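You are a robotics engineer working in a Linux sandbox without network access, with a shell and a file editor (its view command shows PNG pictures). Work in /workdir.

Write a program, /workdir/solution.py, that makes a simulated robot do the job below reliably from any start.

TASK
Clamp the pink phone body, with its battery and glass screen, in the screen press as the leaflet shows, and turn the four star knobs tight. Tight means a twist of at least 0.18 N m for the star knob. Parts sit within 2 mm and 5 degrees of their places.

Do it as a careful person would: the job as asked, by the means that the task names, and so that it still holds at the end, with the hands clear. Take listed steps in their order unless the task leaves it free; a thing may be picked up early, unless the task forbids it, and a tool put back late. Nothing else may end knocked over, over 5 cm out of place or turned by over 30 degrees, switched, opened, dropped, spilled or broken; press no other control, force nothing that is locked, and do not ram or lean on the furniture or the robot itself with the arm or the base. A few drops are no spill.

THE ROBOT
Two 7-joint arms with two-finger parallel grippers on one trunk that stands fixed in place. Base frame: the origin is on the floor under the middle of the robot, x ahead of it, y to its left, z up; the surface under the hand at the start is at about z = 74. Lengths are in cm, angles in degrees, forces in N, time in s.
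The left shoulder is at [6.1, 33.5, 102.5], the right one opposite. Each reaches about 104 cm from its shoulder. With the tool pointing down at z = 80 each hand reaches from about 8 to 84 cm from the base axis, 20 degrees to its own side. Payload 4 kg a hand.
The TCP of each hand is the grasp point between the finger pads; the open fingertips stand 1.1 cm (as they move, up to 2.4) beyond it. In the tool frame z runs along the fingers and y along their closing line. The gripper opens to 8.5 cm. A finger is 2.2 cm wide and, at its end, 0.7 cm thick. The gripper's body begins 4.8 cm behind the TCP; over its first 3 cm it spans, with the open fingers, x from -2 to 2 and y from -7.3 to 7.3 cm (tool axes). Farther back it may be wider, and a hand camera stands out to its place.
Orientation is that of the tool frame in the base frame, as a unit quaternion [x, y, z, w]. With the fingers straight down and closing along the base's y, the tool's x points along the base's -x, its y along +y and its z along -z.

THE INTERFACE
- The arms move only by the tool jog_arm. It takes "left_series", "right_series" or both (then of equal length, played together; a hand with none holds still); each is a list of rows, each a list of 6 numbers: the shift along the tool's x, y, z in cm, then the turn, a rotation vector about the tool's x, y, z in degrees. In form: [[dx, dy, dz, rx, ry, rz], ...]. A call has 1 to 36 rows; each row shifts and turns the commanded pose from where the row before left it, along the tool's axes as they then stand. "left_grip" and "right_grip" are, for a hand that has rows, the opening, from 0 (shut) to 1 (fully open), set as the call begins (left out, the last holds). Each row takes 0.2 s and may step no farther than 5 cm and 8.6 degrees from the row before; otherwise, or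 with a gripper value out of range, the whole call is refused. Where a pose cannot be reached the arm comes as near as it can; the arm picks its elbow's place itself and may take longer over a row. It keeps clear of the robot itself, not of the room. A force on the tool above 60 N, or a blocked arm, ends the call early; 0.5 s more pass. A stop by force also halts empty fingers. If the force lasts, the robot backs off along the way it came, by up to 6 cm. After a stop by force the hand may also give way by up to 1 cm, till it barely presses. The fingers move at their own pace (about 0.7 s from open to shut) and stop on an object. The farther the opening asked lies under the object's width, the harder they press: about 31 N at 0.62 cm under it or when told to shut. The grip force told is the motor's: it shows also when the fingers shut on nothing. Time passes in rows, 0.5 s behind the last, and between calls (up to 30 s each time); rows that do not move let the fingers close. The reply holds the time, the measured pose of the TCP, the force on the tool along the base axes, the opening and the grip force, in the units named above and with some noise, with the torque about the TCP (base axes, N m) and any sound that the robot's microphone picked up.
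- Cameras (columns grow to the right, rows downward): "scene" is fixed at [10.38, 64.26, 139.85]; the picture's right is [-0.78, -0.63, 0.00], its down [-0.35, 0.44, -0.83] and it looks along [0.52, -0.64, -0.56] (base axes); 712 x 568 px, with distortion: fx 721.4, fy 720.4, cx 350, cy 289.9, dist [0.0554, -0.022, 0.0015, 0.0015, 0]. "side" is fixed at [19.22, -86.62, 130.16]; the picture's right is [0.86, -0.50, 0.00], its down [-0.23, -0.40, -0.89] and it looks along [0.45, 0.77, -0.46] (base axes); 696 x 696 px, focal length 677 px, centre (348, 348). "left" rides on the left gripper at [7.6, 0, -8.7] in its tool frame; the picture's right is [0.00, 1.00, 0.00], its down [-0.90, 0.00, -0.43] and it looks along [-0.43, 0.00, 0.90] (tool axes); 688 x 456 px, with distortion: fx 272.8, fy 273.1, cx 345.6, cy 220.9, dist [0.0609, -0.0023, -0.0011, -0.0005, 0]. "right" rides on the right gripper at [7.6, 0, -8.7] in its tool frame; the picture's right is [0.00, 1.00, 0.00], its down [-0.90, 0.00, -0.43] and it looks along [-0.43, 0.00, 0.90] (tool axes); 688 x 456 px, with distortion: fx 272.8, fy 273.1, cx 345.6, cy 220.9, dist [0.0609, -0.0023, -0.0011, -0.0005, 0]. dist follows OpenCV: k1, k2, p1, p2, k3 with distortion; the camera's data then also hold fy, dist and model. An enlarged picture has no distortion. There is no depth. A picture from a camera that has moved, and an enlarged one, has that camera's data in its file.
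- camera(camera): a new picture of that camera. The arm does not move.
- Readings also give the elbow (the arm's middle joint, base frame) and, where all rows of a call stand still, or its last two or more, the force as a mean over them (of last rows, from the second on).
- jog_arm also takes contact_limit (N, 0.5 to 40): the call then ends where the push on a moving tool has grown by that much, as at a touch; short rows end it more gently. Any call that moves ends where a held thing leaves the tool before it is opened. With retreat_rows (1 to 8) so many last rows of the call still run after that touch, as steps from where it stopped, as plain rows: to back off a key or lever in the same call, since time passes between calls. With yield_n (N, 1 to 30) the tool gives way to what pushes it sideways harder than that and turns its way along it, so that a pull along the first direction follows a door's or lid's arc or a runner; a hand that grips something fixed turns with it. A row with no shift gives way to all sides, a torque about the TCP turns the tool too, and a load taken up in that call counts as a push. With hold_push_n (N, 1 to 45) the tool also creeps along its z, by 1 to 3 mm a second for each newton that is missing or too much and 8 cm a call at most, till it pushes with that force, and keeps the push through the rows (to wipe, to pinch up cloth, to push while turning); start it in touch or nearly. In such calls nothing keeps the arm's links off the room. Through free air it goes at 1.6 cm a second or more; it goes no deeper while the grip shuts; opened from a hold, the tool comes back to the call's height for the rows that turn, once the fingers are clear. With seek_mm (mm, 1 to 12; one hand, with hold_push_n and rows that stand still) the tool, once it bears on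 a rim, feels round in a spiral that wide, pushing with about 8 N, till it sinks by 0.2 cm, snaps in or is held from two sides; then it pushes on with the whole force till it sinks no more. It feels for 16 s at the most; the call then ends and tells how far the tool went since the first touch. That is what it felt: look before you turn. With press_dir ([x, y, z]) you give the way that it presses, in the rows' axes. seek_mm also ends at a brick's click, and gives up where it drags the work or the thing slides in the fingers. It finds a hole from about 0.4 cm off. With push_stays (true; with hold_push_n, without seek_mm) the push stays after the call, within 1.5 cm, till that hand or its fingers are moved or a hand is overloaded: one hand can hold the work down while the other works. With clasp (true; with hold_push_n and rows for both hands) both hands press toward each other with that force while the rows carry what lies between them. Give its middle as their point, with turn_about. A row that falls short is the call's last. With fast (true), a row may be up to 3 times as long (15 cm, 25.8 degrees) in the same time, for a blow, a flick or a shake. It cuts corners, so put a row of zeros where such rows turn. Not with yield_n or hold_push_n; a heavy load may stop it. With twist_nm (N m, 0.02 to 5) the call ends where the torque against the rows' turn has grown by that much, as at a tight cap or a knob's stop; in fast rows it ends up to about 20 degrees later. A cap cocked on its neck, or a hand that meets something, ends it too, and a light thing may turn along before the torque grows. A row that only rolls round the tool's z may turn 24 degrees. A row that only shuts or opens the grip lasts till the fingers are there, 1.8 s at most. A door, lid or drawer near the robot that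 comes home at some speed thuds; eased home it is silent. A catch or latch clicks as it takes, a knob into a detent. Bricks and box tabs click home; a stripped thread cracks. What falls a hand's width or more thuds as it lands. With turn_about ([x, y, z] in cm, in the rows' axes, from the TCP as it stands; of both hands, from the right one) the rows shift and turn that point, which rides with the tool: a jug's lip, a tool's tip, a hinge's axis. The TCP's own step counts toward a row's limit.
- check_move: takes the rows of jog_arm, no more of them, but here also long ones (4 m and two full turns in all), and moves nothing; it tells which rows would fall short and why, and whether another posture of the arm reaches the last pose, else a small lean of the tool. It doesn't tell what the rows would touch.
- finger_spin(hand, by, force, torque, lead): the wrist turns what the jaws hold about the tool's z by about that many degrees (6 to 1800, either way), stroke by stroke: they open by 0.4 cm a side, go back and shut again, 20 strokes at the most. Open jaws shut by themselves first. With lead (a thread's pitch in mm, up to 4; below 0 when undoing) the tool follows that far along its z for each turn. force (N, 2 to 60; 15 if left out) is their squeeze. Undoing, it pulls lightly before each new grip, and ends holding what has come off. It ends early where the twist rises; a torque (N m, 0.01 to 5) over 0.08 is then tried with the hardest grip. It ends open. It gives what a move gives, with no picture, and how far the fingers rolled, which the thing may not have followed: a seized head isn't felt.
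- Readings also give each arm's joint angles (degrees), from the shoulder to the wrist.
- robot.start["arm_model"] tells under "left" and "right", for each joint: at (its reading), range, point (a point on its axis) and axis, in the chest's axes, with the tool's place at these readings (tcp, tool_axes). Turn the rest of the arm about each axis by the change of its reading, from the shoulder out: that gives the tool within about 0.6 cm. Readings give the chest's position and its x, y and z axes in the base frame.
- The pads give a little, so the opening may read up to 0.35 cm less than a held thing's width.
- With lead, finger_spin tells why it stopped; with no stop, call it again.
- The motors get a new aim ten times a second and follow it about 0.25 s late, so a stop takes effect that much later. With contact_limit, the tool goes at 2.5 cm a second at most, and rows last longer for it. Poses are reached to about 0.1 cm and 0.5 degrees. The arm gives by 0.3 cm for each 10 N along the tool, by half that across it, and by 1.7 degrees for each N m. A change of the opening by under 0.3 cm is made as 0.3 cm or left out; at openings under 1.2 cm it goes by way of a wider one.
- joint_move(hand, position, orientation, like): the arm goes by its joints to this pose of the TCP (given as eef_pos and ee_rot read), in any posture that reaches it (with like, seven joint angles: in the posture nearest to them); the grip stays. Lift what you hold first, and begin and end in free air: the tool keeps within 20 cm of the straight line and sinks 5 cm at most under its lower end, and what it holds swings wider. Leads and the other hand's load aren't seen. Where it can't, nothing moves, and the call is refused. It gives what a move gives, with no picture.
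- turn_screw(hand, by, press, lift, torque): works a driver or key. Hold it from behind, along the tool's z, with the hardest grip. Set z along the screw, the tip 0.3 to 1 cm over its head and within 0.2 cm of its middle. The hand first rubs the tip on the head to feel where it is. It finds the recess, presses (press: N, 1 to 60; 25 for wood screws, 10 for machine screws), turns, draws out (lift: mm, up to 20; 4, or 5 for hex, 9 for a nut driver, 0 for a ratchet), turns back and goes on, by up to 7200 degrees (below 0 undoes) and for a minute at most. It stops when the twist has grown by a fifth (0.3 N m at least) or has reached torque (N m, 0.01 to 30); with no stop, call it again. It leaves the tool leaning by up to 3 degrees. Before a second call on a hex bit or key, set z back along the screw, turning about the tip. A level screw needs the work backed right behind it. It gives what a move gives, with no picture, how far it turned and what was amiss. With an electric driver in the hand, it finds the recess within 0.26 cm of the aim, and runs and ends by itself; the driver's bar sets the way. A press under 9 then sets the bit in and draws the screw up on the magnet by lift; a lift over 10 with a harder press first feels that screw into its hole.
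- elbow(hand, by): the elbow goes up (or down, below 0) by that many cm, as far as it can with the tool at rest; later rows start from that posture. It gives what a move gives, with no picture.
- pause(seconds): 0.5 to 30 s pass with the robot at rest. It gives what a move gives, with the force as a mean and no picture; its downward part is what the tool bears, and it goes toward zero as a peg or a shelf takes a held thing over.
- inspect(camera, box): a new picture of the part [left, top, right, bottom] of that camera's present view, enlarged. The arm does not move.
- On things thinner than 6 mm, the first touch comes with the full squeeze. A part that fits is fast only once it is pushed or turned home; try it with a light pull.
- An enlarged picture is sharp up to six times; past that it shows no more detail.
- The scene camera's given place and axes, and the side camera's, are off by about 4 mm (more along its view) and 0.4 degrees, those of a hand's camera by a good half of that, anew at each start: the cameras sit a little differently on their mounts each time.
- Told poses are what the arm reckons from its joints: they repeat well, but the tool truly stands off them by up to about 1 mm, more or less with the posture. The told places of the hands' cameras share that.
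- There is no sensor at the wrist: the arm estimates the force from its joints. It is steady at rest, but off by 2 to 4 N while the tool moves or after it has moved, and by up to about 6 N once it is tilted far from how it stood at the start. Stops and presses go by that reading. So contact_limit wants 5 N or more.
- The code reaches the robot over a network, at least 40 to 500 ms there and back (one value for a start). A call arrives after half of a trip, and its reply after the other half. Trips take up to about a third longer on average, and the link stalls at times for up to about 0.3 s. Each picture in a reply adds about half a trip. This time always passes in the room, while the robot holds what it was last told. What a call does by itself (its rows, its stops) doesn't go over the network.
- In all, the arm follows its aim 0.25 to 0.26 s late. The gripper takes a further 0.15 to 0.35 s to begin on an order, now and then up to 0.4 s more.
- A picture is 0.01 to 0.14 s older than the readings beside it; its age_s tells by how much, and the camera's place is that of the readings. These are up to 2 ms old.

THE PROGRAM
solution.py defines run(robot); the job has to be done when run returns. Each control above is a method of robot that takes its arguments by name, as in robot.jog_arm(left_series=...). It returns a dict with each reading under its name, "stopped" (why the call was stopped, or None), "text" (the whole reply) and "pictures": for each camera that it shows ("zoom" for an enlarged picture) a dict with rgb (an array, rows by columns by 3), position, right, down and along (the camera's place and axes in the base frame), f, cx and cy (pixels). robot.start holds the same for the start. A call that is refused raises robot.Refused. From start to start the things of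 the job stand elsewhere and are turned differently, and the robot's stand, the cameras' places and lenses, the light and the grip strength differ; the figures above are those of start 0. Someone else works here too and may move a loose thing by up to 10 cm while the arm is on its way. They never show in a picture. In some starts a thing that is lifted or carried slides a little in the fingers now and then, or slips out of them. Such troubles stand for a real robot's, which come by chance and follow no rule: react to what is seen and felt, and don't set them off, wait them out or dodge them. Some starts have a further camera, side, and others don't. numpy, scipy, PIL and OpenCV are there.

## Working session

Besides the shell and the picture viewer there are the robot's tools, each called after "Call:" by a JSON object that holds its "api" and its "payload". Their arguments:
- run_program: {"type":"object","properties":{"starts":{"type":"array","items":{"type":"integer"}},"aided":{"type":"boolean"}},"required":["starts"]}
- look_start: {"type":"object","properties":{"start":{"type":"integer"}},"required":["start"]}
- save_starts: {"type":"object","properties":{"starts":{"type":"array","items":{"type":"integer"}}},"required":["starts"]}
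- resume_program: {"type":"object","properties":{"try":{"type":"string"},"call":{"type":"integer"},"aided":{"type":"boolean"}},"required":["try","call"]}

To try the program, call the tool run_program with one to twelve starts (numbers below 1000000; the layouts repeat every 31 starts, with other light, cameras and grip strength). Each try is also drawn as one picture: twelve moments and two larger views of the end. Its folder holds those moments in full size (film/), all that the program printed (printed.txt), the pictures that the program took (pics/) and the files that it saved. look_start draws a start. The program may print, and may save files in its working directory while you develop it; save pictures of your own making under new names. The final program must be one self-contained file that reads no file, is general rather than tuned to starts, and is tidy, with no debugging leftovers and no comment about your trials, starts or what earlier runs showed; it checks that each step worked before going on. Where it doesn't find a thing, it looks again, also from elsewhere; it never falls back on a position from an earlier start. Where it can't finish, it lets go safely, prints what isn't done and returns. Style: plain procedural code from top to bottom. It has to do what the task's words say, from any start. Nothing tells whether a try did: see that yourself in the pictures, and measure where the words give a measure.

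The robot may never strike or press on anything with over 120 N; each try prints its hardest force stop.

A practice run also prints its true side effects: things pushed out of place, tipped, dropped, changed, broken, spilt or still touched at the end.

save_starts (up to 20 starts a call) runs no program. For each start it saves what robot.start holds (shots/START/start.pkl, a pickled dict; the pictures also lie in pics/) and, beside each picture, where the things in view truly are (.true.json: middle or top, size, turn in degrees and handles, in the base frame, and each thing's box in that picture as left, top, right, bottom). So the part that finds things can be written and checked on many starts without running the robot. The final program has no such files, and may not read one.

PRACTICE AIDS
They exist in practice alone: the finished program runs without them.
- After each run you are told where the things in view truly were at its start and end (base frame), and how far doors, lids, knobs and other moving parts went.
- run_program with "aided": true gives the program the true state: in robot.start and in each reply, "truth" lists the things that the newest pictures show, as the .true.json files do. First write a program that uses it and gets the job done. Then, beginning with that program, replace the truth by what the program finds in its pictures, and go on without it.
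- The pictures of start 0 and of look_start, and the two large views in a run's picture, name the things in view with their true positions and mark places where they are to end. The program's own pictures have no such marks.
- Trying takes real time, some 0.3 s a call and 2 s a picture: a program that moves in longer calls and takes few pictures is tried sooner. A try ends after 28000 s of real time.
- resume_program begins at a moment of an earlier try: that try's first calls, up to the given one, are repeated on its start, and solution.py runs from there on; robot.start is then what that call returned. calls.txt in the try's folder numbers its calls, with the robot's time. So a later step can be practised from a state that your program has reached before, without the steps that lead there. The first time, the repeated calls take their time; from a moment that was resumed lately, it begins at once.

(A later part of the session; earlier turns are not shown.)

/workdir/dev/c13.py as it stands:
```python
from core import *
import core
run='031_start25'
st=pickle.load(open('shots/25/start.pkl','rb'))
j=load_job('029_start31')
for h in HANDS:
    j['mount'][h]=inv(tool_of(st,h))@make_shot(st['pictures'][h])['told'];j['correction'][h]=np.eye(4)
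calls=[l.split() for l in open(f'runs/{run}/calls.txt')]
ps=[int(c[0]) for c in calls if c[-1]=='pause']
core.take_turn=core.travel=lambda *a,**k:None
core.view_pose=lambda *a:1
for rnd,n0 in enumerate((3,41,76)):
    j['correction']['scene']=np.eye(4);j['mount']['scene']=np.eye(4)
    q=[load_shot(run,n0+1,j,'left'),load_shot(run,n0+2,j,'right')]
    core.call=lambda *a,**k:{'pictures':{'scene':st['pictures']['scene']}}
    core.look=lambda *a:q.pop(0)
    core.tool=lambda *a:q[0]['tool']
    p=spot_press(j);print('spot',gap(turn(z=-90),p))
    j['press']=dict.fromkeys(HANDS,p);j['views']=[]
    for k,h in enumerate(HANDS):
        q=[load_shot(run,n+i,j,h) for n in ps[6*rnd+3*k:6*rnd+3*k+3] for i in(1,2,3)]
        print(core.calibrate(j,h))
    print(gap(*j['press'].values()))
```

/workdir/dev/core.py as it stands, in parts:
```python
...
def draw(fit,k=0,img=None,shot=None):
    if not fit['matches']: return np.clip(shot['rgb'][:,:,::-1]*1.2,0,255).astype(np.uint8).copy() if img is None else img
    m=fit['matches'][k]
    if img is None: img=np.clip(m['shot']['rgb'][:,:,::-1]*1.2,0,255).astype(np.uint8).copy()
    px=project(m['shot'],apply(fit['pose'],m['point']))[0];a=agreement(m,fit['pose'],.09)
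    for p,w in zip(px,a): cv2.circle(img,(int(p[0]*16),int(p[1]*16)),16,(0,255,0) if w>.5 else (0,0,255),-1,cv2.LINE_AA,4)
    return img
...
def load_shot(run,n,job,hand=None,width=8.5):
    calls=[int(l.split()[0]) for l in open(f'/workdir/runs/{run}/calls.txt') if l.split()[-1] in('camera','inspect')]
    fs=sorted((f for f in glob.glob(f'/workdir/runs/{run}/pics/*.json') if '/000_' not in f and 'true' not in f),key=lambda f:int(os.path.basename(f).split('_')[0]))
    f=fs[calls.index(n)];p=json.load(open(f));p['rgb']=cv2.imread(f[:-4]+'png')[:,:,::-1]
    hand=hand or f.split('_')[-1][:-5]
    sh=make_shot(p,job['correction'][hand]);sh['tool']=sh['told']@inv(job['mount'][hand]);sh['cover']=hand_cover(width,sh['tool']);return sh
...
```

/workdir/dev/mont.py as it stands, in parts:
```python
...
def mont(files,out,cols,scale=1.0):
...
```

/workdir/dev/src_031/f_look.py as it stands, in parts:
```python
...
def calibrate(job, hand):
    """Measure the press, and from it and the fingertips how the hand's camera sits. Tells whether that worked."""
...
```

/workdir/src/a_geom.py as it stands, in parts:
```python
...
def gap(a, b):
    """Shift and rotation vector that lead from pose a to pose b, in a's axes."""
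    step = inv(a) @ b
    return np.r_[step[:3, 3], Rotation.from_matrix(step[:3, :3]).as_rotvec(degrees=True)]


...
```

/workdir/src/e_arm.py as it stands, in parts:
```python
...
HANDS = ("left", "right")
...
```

```bash
cd /workdir; cat >> dev/c13.py <<'E'
fits=[];_r=core.refine
def r2(*a,**k):
    f=_r(*a,**k);fits.append(f);return f
core.refine=r2
out=[]
for k,h in enumerate(HANDS):
    q=[load_shot(run,n+i,j,h) for n in ps[3*k:3*k+3] for i in(1,2,3)]
    core.calibrate(j,h)
    for f in fits[-12:]: print(h,gap(f['matches'][0]['shot']['tool'],f['pose']) if f['length']<40 else gap(j['press'][h],f['pose']),f['share'],f['length'])
    out+= [draw(f) for f in fits[-12::4]+fits[-9::4]]
mont(out[6:],'view/a.png',3,.85)
print(st['left_gripper_width'],st['right_gripper_width'])
print([ (t['name'],t.get('middle'),t.get('top')) for t in json.load(open('shots/25/pics/000_scene.true.json'))][:4] if 0 else open('shots/25/pics/000_scene.true.json').read()[:600])
E
python dev/c13.py | tail -32
```

```text
True
   calibrated right [ 0.167 -0.045  0.179  0.315  0.317 -0.028] [ 4.966 60.637 74.171  0.055 -0.009 -0.179] [0.785 0.883 0.824 0.96  0.747 0.926]
True
[-0.062  0.095  0.247  0.266  0.083 -0.256]
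   calibrated left [ 0.409  0.114 -0.13   0.019 -0.174  0.206] [ 5.033 60.528 73.901 -0.319 -0.232  0.162] [0.785 0.933 0.844 0.962 0.817 0.963]
left [ 0.005 -0.008 -0.046 -0.032 -0.007  0.001] 0.7848042729152285 142.03959664485032
left [ 0.001  0.009 -0.005  0.043  0.008 -0.026] 0.9327304034657584 10.610526315789482
left [ 0.001  0.009 -0.006  0.043  0.008 -0.026] 0.9327522835063111 10.610526315789482
left [ 0.001  0.009 -0.006  0.042  0.008 -0.025] 0.9328012766589727 10.610526315789482
left [-0.021  0.006  0.017 -0.057  0.028  0.036] 0.8438975891041511 136.2659884989528
left [ 0.002  0.008  0.001  0.042  0.008 -0.034] 0.9622584356886206 10.610526315789482
left [ 0.002  0.008  0.001  0.042  0.008 -0.034] 0.9621960983112076 10.610526315789482
left [ 0.002  0.008  0.001  0.041  0.008 -0.033] 0.9619138777332543 10.610526315789482
left [ 0.014  0.     0.012  0.056 -0.031 -0.034] 0.8166426932640478 139.53959664485026
left [ 0.001  0.007  0.     0.042  0.008 -0.032] 0.9628862430193015 10.610526315789482
left [ 0.001  0.007  0.     0.042  0.008 -0.032] 0.9629286088486881 10.610526315789482
left [ 0.001  0.007  0.     0.041  0.008 -0.032] 0.9629529954774612 10.610526315789482
   calibrated right [ 0.21  -0.013  0.171  0.453  0.164  0.035] [ 4.952 60.648 74.154 -0.066  0.144 -0.263] [0.794 0.925 0.834 0.957 0.777 0.957]
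right [-0.016  0.003 -0.081 -0.023  0.062  0.092] 0.7941377445469592 143.23783283582983
right [-0.007 -0.004 -0.003  0.011  0.016  0.007] 0.9246714618601586 10.610526315789482
right [-0.008 -0.004 -0.003  0.011  0.016  0.006] 0.9246490697159522 10.610526315789482
right [-0.008 -0.004 -0.003  0.011  0.016  0.006] 0.9241717164663269 10.610526315789482
right [ 0.037  0.031  0.034  0.03   0.008 -0.012] 0.8343160848090688 137.50998849895282
right [-0.009 -0.004 -0.003  0.015  0.015  0.006] 0.9571248359363996 10.610526315789482
right [-0.009 -0.004 -0.004  0.015  0.015  0.006] 0.9571662332420126 10.610526315789482
right [-0.009 -0.004 -0.004  0.014  0.014  0.005] 0.9571501885925512 10.610526315789482
right [-0.011 -0.042  0.006 -0.038 -0.035 -0.056] 0.7771966536331442 139.18606902680924
right [-0.008 -0.002 -0.004  0.013  0.016  0.003] 0.9572271254840736 10.610526315789482
right [-0.008 -0.002 -0.004  0.012  0.016  0.003] 0.9572180182505506 10.610526315789482
right [-0.008 -0.002 -0.004  0.012  0.016  0.003] 0.9572301824529906 10.610526315789482
8.51 8.51
{"time_s": 0.0, "things": [{"name": "corner guide", "centre": [73.6, -7.1, 75.2], "size": [2.6, 2.6, 2.4], "yaw": -67.0, "tilt": 0, "foot_top_z": [74.0, 76.4], "box": [400, 283, 414, 305]}, {"name": "corner guide", "centre": [75.6, -33.7, 75.2], "size": [2.6, 2.6, 2.4], "yaw": 140.0, "tilt": 0, "foot_top_z": [74.0, 76.4], "box": [474, 388, 495, 415]}, {"name": "corner guide", "centre": [72.8, -13.0, 75.2], "size": [2.6, 2.6, 2.4], "yaw": -75.0, "tilt": 0, "foot_top_z": [74.0, 76.4], "box": [408, 304, 423, 328]}, {"name": "corner guide", "centre": [49.6, -31.9, 75.2], "size": [2.6, 2.6, 2.4], "
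```

View /workdir/view/a.png

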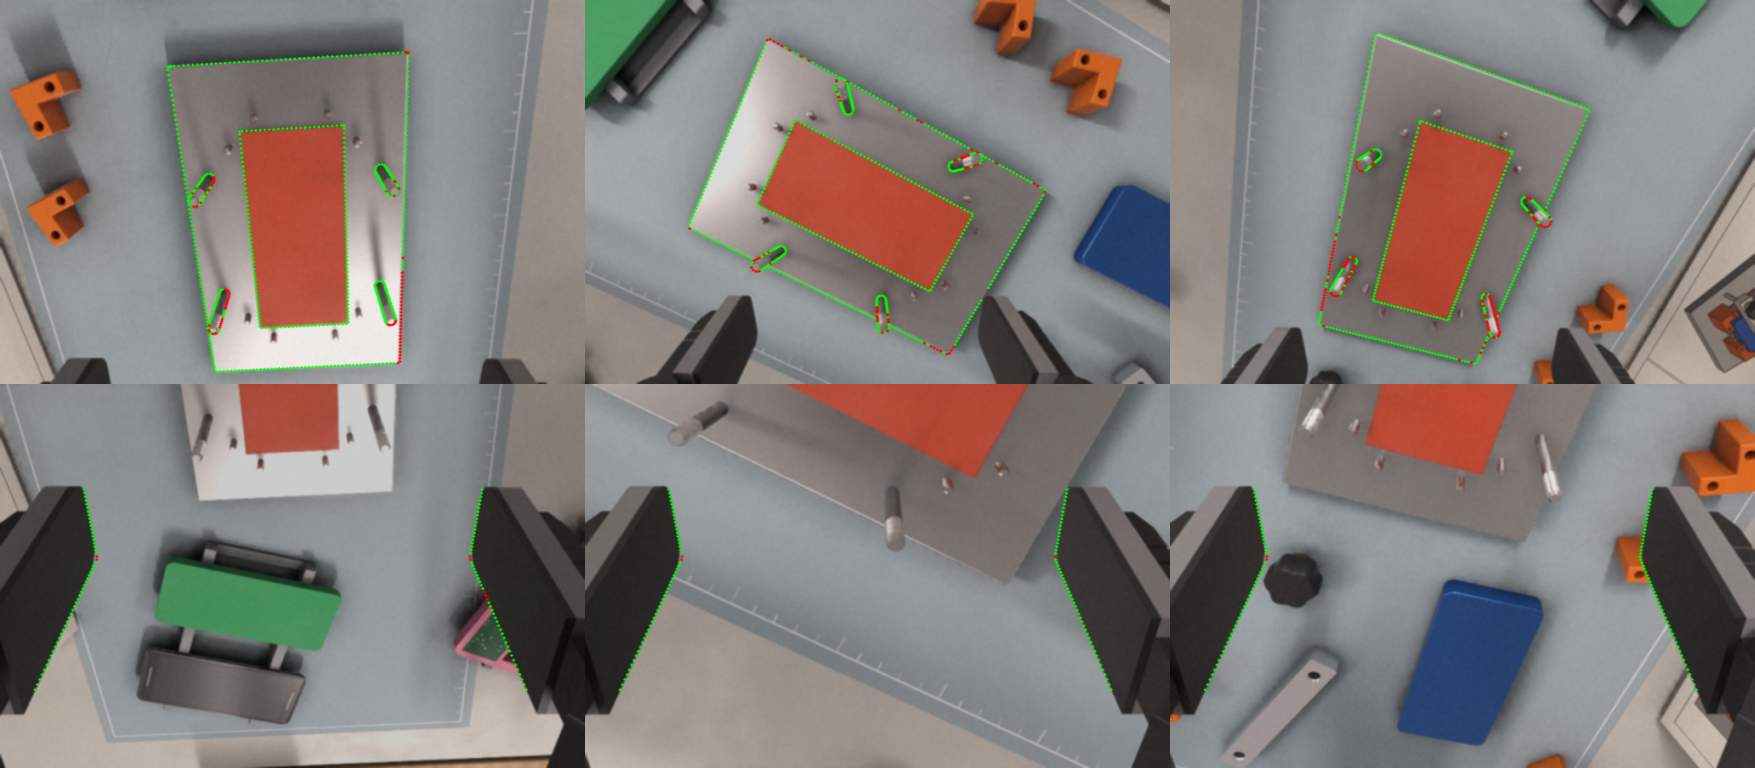

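```bash
cd /workdir; cat src/e_arm.py src/g_gone.py
```

```text
# ---------------------------------------------------------------- the arms

HANDS = ("left", "right")
DOWN = turn(y=180)
FULL_WIDTH = 8.5
UPPER_ARM, FOREARM, WRIST_TO_TCP, STRETCH = 42.1, 31.4, 30.95, 72.7


def call(job, control, **arguments):
    reply = getattr(job["robot"], control)(**arguments)
    if "left_eef_pos" in reply:
        job["now"] = reply
    return reply


def tool(job, hand):
    pose = shift(*job["now"][hand + "_eef_pos"])
    pose[:3, :3] = Rotation.from_quat(job["now"][hand + "_ee_rot"]).as_matrix()
    return pose


def opening(job, hand):
    return float(job["now"][hand + "_gripper_width"])


def force(job, hand):
    return np.array(job["now"][hand + "_contact_force"], float)


def tip(width):
    """How far the fingertips stand beyond the TCP; the fingers swing on links."""
    return np.sqrt(5.75 ** 2 - (width / 2 - 0.55) ** 2) - 3.27


def hand_blocks(width):
    """The gripper, its cameras and the wrist as boxes in the tool frame."""
    w, t = width / 2, tip(width)
    finger = [(1.1, w, w + 0.8, t - 3.8, t), (0.8, w + 0.8, w + 1.6, t - 4.0, t - 1.0),
              (1.4, w + 0.1, w + 2.2, t - 6.5, t - 3.7), (1.4, w + 1.0, w + 3.2, t - 7.5, t - 4.6),
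              (2.0, 0.6 * w, w + 2.0, -7.8, t - 6.0)]
    return [(-x, x, s * y0, s * y1, z0, z1) for x, y0, y1, z0, z1 in finger for s in (1, -1)] + [
        (-1.5, 1.5, -7.3, 7.3, -8.0, -4.8), (-3.8, 3.8, -6.5, 6.5, -12.0, -6.5),
        (-4.4, 4.4, -4.4, 4.4, -34.0, -12.0), (-6.8, -3.0, -2.5, 2.5, -11.5, -6.8),
        (3.0, 8.5, -4.6, 4.6, -17.0, -13.0), (4.0, 10.2, -2.0, 2.0, -12.0, -7.2)]


def box_points(x0, x1, y0, y1, z0, z1, spacing):
    """Points all over the faces of a box."""
    lines = [np.linspace(a, b, int(np.ceil(abs(b - a) / spacing)) + 1)
             for a, b in ((x0, x1), (y0, y1), (z0, z1))]
    points = np.stack(np.meshgrid(*lines, indexing="ij"), -1)
    face = np.ones(points.shape[:3], bool)
    face[1:-1, 1:-1, 1:-1] = False
    return points[face]


@lru_cache(maxsize=None)
def hand_points(width):
    """Points on the hand, and the room that each should keep round it."""
    points = np.concatenate([box_points(*b, 0.6 if k < 4 else 1.2 if k < 10 else 2.5)
                             for k, b in enumerate(hand_blocks(width))])
    return points, np.interp(points[:, 2], (-12, -5, -1.5), (1.5, 0.7, 0.1))


def hand_cover(width, pose):
    return apply(pose, np.concatenate([block(*b)["triangle"] for b in hand_blocks(width)[:12]]))


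def wrist_of(pose):
    return pose[:3, 3] - WRIST_TO_TCP * pose[:3, 2]


def posture(job, hand, pose):
    """With the elbow up: the arm's stretch, the wrist's bend, its twist and the tool's roll."""
    line = wrist_of(pose) - job["shoulder"][hand]
    stretch = float(norm(line))
    ahead = line / stretch
    upward = unit(np.array([0.0, 0.0, 1.0]) - ahead[2] * ahead)
    cos = np.clip((stretch ** 2 + FOREARM ** 2 - UPPER_ARM ** 2) / (2 * stretch * FOREARM), -1, 1)
    sin = np.sqrt(1 - cos ** 2)
    forearm, under = cos * ahead - sin * upward, -sin * ahead - cos * upward
    local = pose[:3, :3].T @ forearm
    twist = bearing((pose[:3, 2] @ under, pose[:3, 2] @ np.cross(forearm, under)))
    return stretch, float(np.degrees(np.arccos(np.clip(local[2], -1, 1)))), twist, -bearing(local)


def reachable(job, hand, pose, spare=0.0):
    stretch, bend, twist, roll = posture(job, hand, pose)
    across = bearing(wrist_of(pose) - job["shoulder"][hand]) * (-1 if hand == "left" else 1)
    return (28 < stretch <= STRETCH + 0.01 - spare and across < 75
            and 25 < bend < 110 and abs(twist) < 75 and abs(roll) < 155)


def drawn_in(job, hand, pose):
    """The pose, shifted toward the shoulder on the level as far as the arm's length demands."""
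    line = wrist_of(pose) - job["shoulder"][hand]
    over = norm(line[:2]) - np.sqrt(STRETCH ** 2 - line[2] ** 2)
    return shift(*(-max(over, 0.0) * unit(line[:2]))) @ pose


def obstacle(pose, x0, x1, y0, y1, z0, z1):
    return (inv(pose @ shift((x0 + x1) / 2, (y0 + y1) / 2, (z0 + z1) / 2)),
            np.array([x1 - x0, y1 - y0, z1 - z0]) / 2)


def part_box(kind):
    x, y, z = KINDS[kind]["size"]
    return -x / 2, x / 2, -y / 2, y / 2, 0.0, z


def furniture(job, hand):
    """Boxes round the press, the leaflet, the wall and the work places to either side."""
    press, leaflet = job["press"][hand], job["leaflet"]
    boxes = [obstacle(job["site"], *b) for b in (
        (-150, 150, 39, 80, -50, 150), (44, 90, -9.3, -0.5, -1, 1.8), (45.4, 90, -8, -1.7, -1, 7),
        (42.7, 90, 1.5, 13, -1, 1.6), (52, 90, 0, 15, -1, 7), (52, 120, 18, 40, -1, 30), (-120, -43, 0, 40, -1, 13))]
    boxes.append(obstacle(press, -9.5, 9.5, -6.2, 6.2, -1, PLATE_TOP))
    boxes += [obstacle(press, x - 0.3, x + 0.3, y - 0.3, y + 0.3, 0, STUD_TOP) for x, y in STUDS]
    reach = 21.3
    if leaflet is None:
        leaflet, reach = job["site"] @ shift(y=17.5), 32.0
    return boxes + [obstacle(leaflet @ turn(x=LEAFLET_SLOPE), -reach, reach, -1, 31, -1.5, 0),
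                    obstacle(leaflet @ turn(x=LEAFLET_SLOPE), 4 - reach, reach - 4, -1, 26, -14, 0),
                    obstacle(leaflet, -reach, reach, 0, 20, -1, 0.5)]


def obstacles(job, hand, but=None):
    boxes = sum(job["racks"].values(), furniture(job, hand))
    for kind, seat in job["placed"]:
        if seat is not but:
            arms = [(-1.3, 1.3, 0.3, 1.3, 0, 2.4), (0.3, 1.3, -1.3, 1.3, 0, 2.4)]
            boxes += [obstacle(job["press"][hand] @ seat, *b)
                      for b in (arms if kind == "guide" else [part_box(kind)])]
    return boxes + [obstacle(p["pose"], *part_box(p["kind"])) for p in job["loose"] if p is not but]


def distances(points, boxes):
    """From each point to the nearest box; below zero inside one."""
    nearest = np.full(len(points), 99.0)
    for into, half in boxes:
        out = abs(apply(into, points)) - half
        nearest = np.minimum(nearest, norm(np.maximum(out, 0)) + np.minimum(out.max(1), 0))
    return nearest


def room(job, hand, pose, width, boxes):
    """How much more room than it needs the hand has at this pose."""
    points, need = hand_points(round(width, 1))
    need = np.maximum(job["caution"] * need, 0.1)
    points = apply(pose, points)
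    if (points[:, 2] - need).min() < job["press"][hand][2, 3] - 0.15:
        return -1.0
    return float((distances(points, boxes) - need).min())


def between(a, b, step=4.0, degrees=8.0):
    """Poses along the straight way from a to b."""
    change = gap(a, b)
    count = int(max(1, np.ceil(norm(change[:3]) / step), np.ceil(norm(change[3:]) / degrees)))
    return [a @ nudge(change * (k + 1) / count) for k in range(count)]


def follow(job, hand, way, stopped, touching):
    """Keep track of the commanded pose, from which rows count; the readings scatter round it."""
    aim, measured = way[-1], tool(job, hand)
    off, gone = gap(aim, measured), gap(way[0], aim)
    if stopped and touching and "row's line" in stopped:
        line = [way[0]] + [p for a, b in zip(way, way[1:]) for p in between(a, b, 0.02, 0.5)]
        aim, doubt = min(line, key=lambda p: norm(gap(p, measured) * (1, 1, 1, 0.05, 0.05, 0.05))), 1.0
    elif stopped or norm(off[:3]) > 0.8 + touching or norm(off[3:]) > 3 + 3 * touching:
        aim, doubt, stopped = measured, 4.0, stopped or "fell short"
    else:
        doubt = job["doubt"][hand] + 0.03 + (0.08 * norm(gone[:3])) ** 2 + (0.015 * norm(gone[3:])) ** 2
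        if not touching:
            doubt /= doubt + 1
            aim = aim @ nudge(np.r_[doubt * off[:3], 0.4 * doubt * off[3:]])
    job["aim"][hand], job["doubt"][hand] = aim, doubt
    return stopped


def jog(job, hand, poses, width=None, touching=False, **options):
    """Lead the hand through the poses. Gives the reason if it was stopped."""
    if width is not None:
        options[hand + "_grip"] = float(np.clip(width / FULL_WIDTH, 0, 1))
    for first in range(0, len(poses), 36):
        way = [job["aim"][hand]] + poses[first:first + 36]
        options[hand + "_series"] = [gap(a, b).round(4).tolist() for a, b in zip(way, way[1:])]
        stopped = call(job, "jog_arm", **options)["stopped"]
        stopped = follow(job, hand, way, stopped, touching or "contact_limit" in options)
        load = job["load"]
        if load and (opening(job, load["hand"]) < load["grasp"]["width"] - 0.65 or "left the tool" in str(stopped)):
            raise Slipped
        if stopped:
            return stopped
    return None


def move(job, hand, pose, width=None, step=4.0, **options):
    return jog(job, hand, between(job["aim"][hand], pose, step), width, **options)


def grip(job, hand, width):
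    """Set the fingers; a stop halts them, so the order is given again."""
    for _ in range(4):
        if not jog(job, hand, [job["aim"][hand]] * 3, width, touching=True):
            return


def settle(job, hand, pose, heights=(0.7, 0.4, 0.2, 0.0)):
    """Come down on the pose in short moves, each of which corrects the aim."""
    for height in heights:
        move(job, hand, shift(z=height) @ pose, step=0.4)


def lean_and_yaw(pose):
    """A tool's orientation as a turn about the vertical, followed by a lean (a rotation vector)."""
    axis = np.cross([0.0, 0.0, -1.0], pose[:3, 2])
    lean = unit(axis) * (180 - tilt_of(pose))
    return lean, yaw_of(inv(turn(*lean)) @ pose @ DOWN)


def route(job, hand, goal, height):
    """Poses that go up to the height, across, and down to the goal, rolling the way the wrist can."""
    start = job["aim"][hand]
    a, b = (drawn_in(job, hand, shift(z=max(height - p[2, 3], 0)) @ p) for p in (start, goal))
    (lean_a, yaw_a), (lean_b, yaw_b) = lean_and_yaw(a), lean_and_yaw(b)
    roll = -bearing(start[:3, :3].T @ (wrist_of(start) - np.array(job["now"][hand + "_elbow"])))
    roll += wrap(posture(job, hand, a)[3] - roll)
    slew = wrap(bearing(wrist_of(b) - job["shoulder"][hand]) - bearing(wrist_of(a) - job["shoulder"][hand]))
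    expected = slew + roll - posture(job, hand, b)[3]
    yaw_by = expected + wrap(yaw_b - yaw_a - expected)
    count = int(max(1, np.ceil(norm(b[:3, 3] - a[:3, 3]) / 3.5),
                    np.ceil((abs(yaw_by) + norm(lean_b - lean_a)) / 8.2)))
    across = [drawn_in(job, hand, shift(*(a[:3, 3] + t * (b[:3, 3] - a[:3, 3])))
                       @ turn(*(lean_a + t * (lean_b - lean_a))) @ turn(z=yaw_a + t * yaw_by) @ DOWN)
              for t in np.arange(1, count + 1) / count]
    return between(start, a, 3.0) + across + between(b, goal, 3.0)


def way_is_clear(job, hand, poses, width):
    boxes, load = obstacles(job, hand), job["load"]
    if any(room(job, hand, pose, width, boxes) < 0.5 for pose in poses):
        return False
    if not load:
        return True
    boxes.append(obstacle(job["press"][hand], -99, 99, -99, 99, -9, 0))
    points = apply(load["pose"], box_points(*part_box(load["kind"]), 1.0))
    return all(distances(apply(pose, points), boxes).min() > 0.8 for pose in poses)


def travel(job, hand, goal, width=None):
    """Take the hand to a pose in free air, by the lowest clear way."""
    for _ in range(2):
        start = job["aim"][hand]
        widest = max(opening(job, hand), width or 0.0)
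        for climb in (0, 2, 4, 7, 11, 16, 22):
            poses = route(job, hand, goal, min(start[2, 3], goal[2, 3]) + climb)
            fine = [p for a, b in zip([start] + poses, poses) for p in between(a, b, 1.8)]
            middle = [p for p in fine if all(apart(p, q) > 0.5 or norm(gap(p, q)[3:]) > 5 for q in (start, goal))]
            if not job["press"] or way_is_clear(job, hand, middle, widest):
                break
        stopped = jog(job, hand, poses, width)
        if not stopped:
            return
        if "left the tool" not in stopped:
            break
    note("DETOUR", gap(goal, tool(job, hand)))
    move(job, hand, drawn_in(job, hand, shift(z=7) @ job["aim"][hand]))
    if contorted(job, hand):
        change_posture(job, hand, parking(job, hand))
    change_posture(job, hand, drawn_in(job, hand, shift(z=7) @ goal))
    move(job, hand, goal, width)


def elbow_up(job, hand, pose):
    """The joint angles with which the arm reaches the pose, its elbow up."""
    stretch, bend, twist, roll = posture(job, hand, pose)
    line = wrist_of(pose) - job["shoulder"][hand]
    elbow = np.arccos(np.clip((stretch ** 2 - UPPER_ARM ** 2 - FOREARM ** 2) / (2 * UPPER_ARM * FOREARM), -1, 1))
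    raised = (bearing((norm(line[:2]), line[2]))
              + bearing((UPPER_ARM + FOREARM * np.cos(elbow), FOREARM * np.sin(elbow))))
    side = -1 if hand == "left" else 1
    return np.array([side * bearing(line), 90 - raised, 0.0, np.degrees(elbow), -side * twist, bend, -side * roll])


def contorted(job, hand):
    """Whether the shoulder or the wrist is turned the wrong way round, and so near a joint's end."""
    off = job["now"][hand + "_joint angles"] - elbow_up(job, hand, tool(job, hand))
    return max(abs(off[0]), abs(off[4])) > 100


def change_posture(job, hand, pose):
    """Go to the pose by the joints, ending with the elbow up."""
    try:
        call(job, "joint_move", hand=hand, position=pose[:3, 3].tolist(), like=elbow_up(job, hand, pose).tolist(),
             orientation=Rotation.from_matrix(pose[:3, :3]).as_quat().tolist())
        note("POSTURE", hand, job["now"][hand + "_joint angles"])
        job["aim"][hand], job["doubt"][hand] = tool(job, hand), 1.0
    except job["robot"].Refused:
        note("REFUSED", __import__("sys").exc_info()[1])
        move(job, hand, pose)


def parking(job, hand):
    side = 1 if hand == "left" else -1
    roll = np.clip(posture(job, hand, job["aim"][hand])[3], -110, 110)
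    return shift(*job["shoulder"][hand]) @ shift(36, 12 * side, -4) @ turn(z=180 + 18 * side - roll) @ DOWN


def park(job, hand):
    pose = parking(job, hand)
    if norm(gap(pose, job["aim"][hand])[:3]) > 2:
        travel(job, hand, pose)
    if contorted(job, hand):
        change_posture(job, hand, pose)


def take_turn(job, hand):
    """Only one hand works over the bench at a time."""
    park(job, HANDS[1 - HANDS.index(hand)])
    if contorted(job, hand):
        park(job, hand)


# ---------------------------------------------------------------- finding a part that has fallen

FACINGS = 16
MARKED = ("body", "battery", "glass")  # flat parts with a face that has to be up


def middle_of(kind):
    return 1.42 if kind == "knob" else KINDS[kind]["size"][2] / 2


@lru_cache(maxsize=None)
def wire_of(kind):
    """A part's coarse outline, round its middle; of a knob, the head alone."""
    x, y, z = KINDS[kind]["size"]
    outline = {"guide": ell(0), "knob": circle(1.33, count=12)}.get(kind, oblong(x / 2, y / 2))
    half = z - middle_of(kind)
    return solid([(outline, -half), (outline, half)], ANY, spacing=0.5 + x / 12)


def border_maps(shot, kind):
    """For each way that a border can face: how far each pixel is from a border of the part's tone."""
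    strongest = np.hypot(shot["gx"], shot["gy"]).argmax(2)[..., None]
    gx, gy = ((40 * np.take_along_axis(shot[k], strongest, 2)[..., 0]).astype(np.int16) for k in ("gx", "gy"))
    y, x = np.nonzero(cv2.Canny(gx, gy, 70, 160, L2gradient=True))
    toned = likeness(shot["rgb"], TONES[kind]) > 0.4
    maps = np.ones((FACINGS, *toned.shape), np.uint8)
    for way in (1.0, -1.0):
        outward = unit(way * np.c_[gx[y, x], gy[y, x]])
        u, v = np.clip(np.c_[x, y] - 3 * outward, 0, shot["size"] - 1).round().astype(int).T
        facing = np.floor(np.arctan2(outward[:, 1], outward[:, 0]) * FACINGS / (2 * np.pi)).astype(int)
        for k in (facing, facing + 1):
            maps[k[toned[v, u]] % FACINGS, y[toned[v, u]], x[toned[v, u]]] = 0
    return np.array([np.minimum(cv2.distanceTransform(m, cv2.DIST_L2, 3), 200) for m in maps])


def outline_scores(views, wire, turns, places, blur):
    """How well the wire's outline lies on borders in all views, for many poses at once."""
    total = 0.0
    for shot, maps in views:
        offsets = places - shot["pose"][:3, 3]
        eyes = -np.einsum("nij,ni->nj", turns, offsets)
        s1, s2 = (eyes @ wire[k].T - (wire[k] * wire["point"]).sum(1) for k in ("face1", "face2"))
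        n, m = np.nonzero(s1 * s2 < 0)
        local = (shot["pose"][:3, :3].T @ turns)[n]
        points = np.einsum("nij,nj->ni", local, wire["point"][m]) + (offsets @ shot["pose"][:3, :3])[n]
        outward = np.einsum("nij,nj->ni", local[:, :2],
                            abs(s2[n, m, None]) * wire["face1"][m] + abs(s1[n, m, None]) * wire["face2"][m])
        facing = np.round(np.arctan2(outward[:, 1], outward[:, 0]) * FACINGS / (2 * np.pi)).astype(int)
        x, y = np.clip(points[:, :2] / points[:, 2:] * shot["f"] + shot["centre"] + 0.5,
                       0, shot["size"] - 1).astype(int).T
        near = 1 / (1 + (maps[facing % FACINGS, y, x] * points[:, 2] / (shot["f"][0] * blur)) ** 2)
        total += np.bincount(n, near * wire["length"][m]) / np.bincount(n, wire["length"][m])
    return total / len(views)


def any_poses(shots, kind, point, reach, taken):
    """Likely poses, in any attitude, of a part that lies round a point of the bench; the best first."""
    dice, count = np.random.default_rng(0), 20000
    views, wire = [(shot, border_maps(shot, kind)) for shot in shots], wire_of(kind)
    slant = {"guide": (60, 60), "knob": (50, 50), "bar": (45, 15)}.get(kind, (22, 15))
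    seeds = []
    for _ in range(8):
        turns = (Rotation.from_rotvec(dice.uniform(0, (0, 0, 360), (count, 3)), degrees=True)
                 * Rotation.from_rotvec(dice.normal(0, (*slant, 0), (count, 3)), degrees=True)).as_matrix()
        places = point + np.c_[dice.uniform(-reach, reach, (count, 2)), 7 * dice.random(count) ** 1.5]
        scores = outline_scores(views, wire, turns, places, 0.6) * (distances(places, taken) > -0.2)
        best = np.argsort(-scores)[:25]
        seeds.append((turns[best], places[best]))
    turns, places = (np.concatenate(column) for column in zip(*seeds))
    arms = np.sqrt((wire["point"] ** 2).sum(1).max() - (wire["point"] ** 2).max(0))
    for blur in np.geomspace(0.6, 0.08, 36):
        steps = dice.normal(0, blur, (len(places), 24, 6)) * np.linspace(0, 1.2, 24)[:, None]
        places = (places[:, None] + steps[..., :3]).reshape(-1, 3)
        turns = np.repeat(turns, 24, 0) @ Rotation.from_rotvec((steps[..., 3:] / arms).reshape(-1, 3)).as_matrix()
        scores = outline_scores(views, wire, turns, places, blur)
        best = np.arange(0, len(places), 24) + scores.reshape(-1, 24).argmax(1)
        turns, places, scores = turns[best], places[best], scores[best]
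    found = []
    for k in np.argsort(-scores * (distances(places, taken) > -0.2)):
        pose = shift(*places[k])
        pose[:3, :3] = turns[k]
        if len(found) < 10 and all(norm(gap(pose, other) / (1, 1, 1, 20, 20, 20)) > 1 for other in found):
            found.append(pose)
    found += [level(pose, pose[2, 3]) for pose in found[:2]]
    return [pose @ shift(z=-middle_of(kind)) for pose in found]


def turned_over(kind, pose):
    return pose @ shift(z=2 * middle_of(kind)) @ turn(*(180 * unit(np.array([1.0, kind == "guide", 0]))))


def right_way_up(kind, pose):
    """Of a part with the same outline from both sides, the pose that stands more upright."""
    return turned_over(kind, pose) if kind != "knob" and pose[2, 2] < 0 else pose


def look_alikes(kind, pose):
    """The poses in which a part has the same coarse outline."""
    if kind == "knob":
        return turned(pose, range(0, 60, 15)) + turned(turned_over(kind, pose), range(0, 60, 15))
    pose = right_way_up(kind, pose)
    return [pose, pose @ turn(z=180), turned_over(kind, pose)] if kind in MARKED else [pose]


def face_down(kind, pose):
    return kind in MARKED and pose[2, 2] < 0


def far_fetched(kind, pose):
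    """The share of its edges that a fit forfeits where no markings can bear it out."""
    return 0.15 * (kind in RAILS and abs(pose[2, 2]) < 0.5) + 0.15 * face_down(kind, pose)


def fit_fallen(job, hand, shots, kind, point, reach, guesses):
    """Fit a part in any attitude to pictures from several places. Gives the likely fits, the best first."""
    cover, middle = cover_of(job, hand, shift(*point)), np.array([[0, 0, middle_of(kind)]])
    ground = [obstacle(job["press"][hand], -9.5, 9.5, -6.2, 6.2, -9, PLATE_TOP),
              obstacle(job["site"], -200, 200, -200, 200, -20, 0)]
    known = [(k, job["press"][hand] @ seat) for k, seat in job["placed"]]
    known += [(part["kind"], part["pose"]) for part in job["loose"]]
    taken = ground + [obstacle(pose, *(np.array(part_box(k)) + (0, 0, 0, 0, -0.2, 0.25))) for k, pose in known]
    starts = [start for pose in any_poses(shots, kind, point, reach, taken) + guesses
              for start in look_alikes(kind, pose)]
    fits = [refine(shots, OVER_PRESS[kind], start, (1, 1, 1, 10, 10, 10), 0.25, cover) for start in starts + guesses]
    fits = [dict(fit, **{key: fit[key] - far_fetched(kind, fit["pose"]) for key in ("share", "weakest")})
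            for fit in fits if not face_down(kind, fit["pose"]) or distances(apply(fit["pose"], middle), taken) > 0]
    return [fit for fit in sorted(fits, key=quality, reverse=True)
            if fit["share"] > 0.4 and fit["length"] > 3 * sum(KINDS[kind]["size"][:2])
            and distances(apply(fit["pose"], SKINS[kind]["point"]), ground).min() > -0.5
            and all(norm(apply(pose, middle) - apply(fit["pose"], middle)) > 0.75 * KINDS[kind]["size"][2]
                    for k, pose in known if k == kind)
            and np.median([tone_share(shot, kind, fit["pose"], cover) for shot in shots]) > 0.4]


def look_round(job, hand, point, reach):
    """Pictures from three sides of what lies within reach of a point."""
    shots = []
    for offset in ((0, 8, 0), (-7, 0, 0), (0, -8, 0)):
        pose = view_pose(job, hand, point + offset, 25)
        if pose is not None:
            travel(job, hand, pose, FULL_WIDTH)
            shots.append(look(job, hand, point + box_points(-reach, reach, -reach, reach, -2, 1, 99)))
    return shots


def locate(job, kind, near):
    """Look for a part that may lie anyhow near the pose, widely and then closely, and note it if it is there."""
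    point = near[:3, 3]
    hand, size = "left" if point[1] > 0 else "right", KINDS[kind]["size"][0]
    bench = job["press"][hand][2, 3]
    take_turn(job, hand)
    shots = look_round(job, hand, np.r_[point[:2], bench + 2], 11)
    mark(dict(job, shots=[{k: v for k, v in s.items() if k not in ("gx", "gy")} for s in shots], seek=(hand, kind, np.r_[point[:2], bench], 11)), "loc_%04d.pkl" % _D["n"])
    rough = fit_fallen(job, hand, shots, kind, np.r_[point[:2], bench], 11, [near]) if len(shots) > 1 else []
    guesses = [fit["pose"] for fit in rough]
    for guess in guesses[:1] + [other for other in guesses if apart(other, guesses[0]) > 4][:1]:
        middle = apply(guess, (0, 0, middle_of(kind)))
        close = look_round(job, hand, middle, size / 2 + 1.5)
        mark(dict(job, shots=[{k: v for k, v in s.items() if k not in ("gx", "gy")} for s in close], seek=(hand, kind, np.r_[middle[:2], bench], 2.5)), "loc_%04d.pkl" % _D["n"])
        for fit in fit_fallen(job, hand, close + shots[len(close):], kind, np.r_[middle[:2], bench], 2.5, [guess]):
            if fit["share"] > 0.58 and fit["share"] + 2 * fit["ends"] > 1.52 and fit["weakest"] > 0.2:
                note("  fallen", kind, fit["pose"][:3, 3], round(tilt_of(fit["pose"])), round(yaw_of(fit["pose"])), fit["share"], fit["ends"], fit["weakest"], gap(guess, fit["pose"]).round(1))
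                show("fallen0 " + kind, close[0], fit); show("fallen1 " + kind, close[len(close) // 2], fit); show("fallen2 " + kind, close[-1], fit)
                pose = right_way_up(kind, fit["pose"])
                heights = [z for z in supports(job, hand, kind) if abs(z - pose[2, 3]) < 0.3]
                flat = bool(heights) and tilt_of(pose) < (8 if size < 3 else 3)
                over = face_down(kind, fit["pose"])
                job["loose"].append({"kind": kind, "pose": level(pose, heights[0]) if flat else pose,
                                     "askew": over or not flat, "face down": over, "measured": True})
                return
        note("  not there", kind, middle)


def seek(job, kind, near=None):
    """Find the missing parts of this kind, near a pose first and then all over the bench. Gives the first."""
    known, job["glimpses"] = len(job["loose"]), []
    if near is not None:
        locate(job, kind, near)
    survey(job, [kind], near)
    places = [job["site"] @ shift(x, y) for x in range(-38, 39, 19) for y in (-23, -6, 11)]
    places.sort(key=lambda place: apart(place, job["site"] if near is None else near))
    places = [pose for k, pose in job["glimpses"] if k == kind] + places
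    for k, place in enumerate(places):
        if missing(job, kind) and all(apart(place, earlier) > 3 for earlier in places[:k]):
            locate(job, kind, place)
    return next((part for part in job["loose"][known:] if part["kind"] == kind), None)
```

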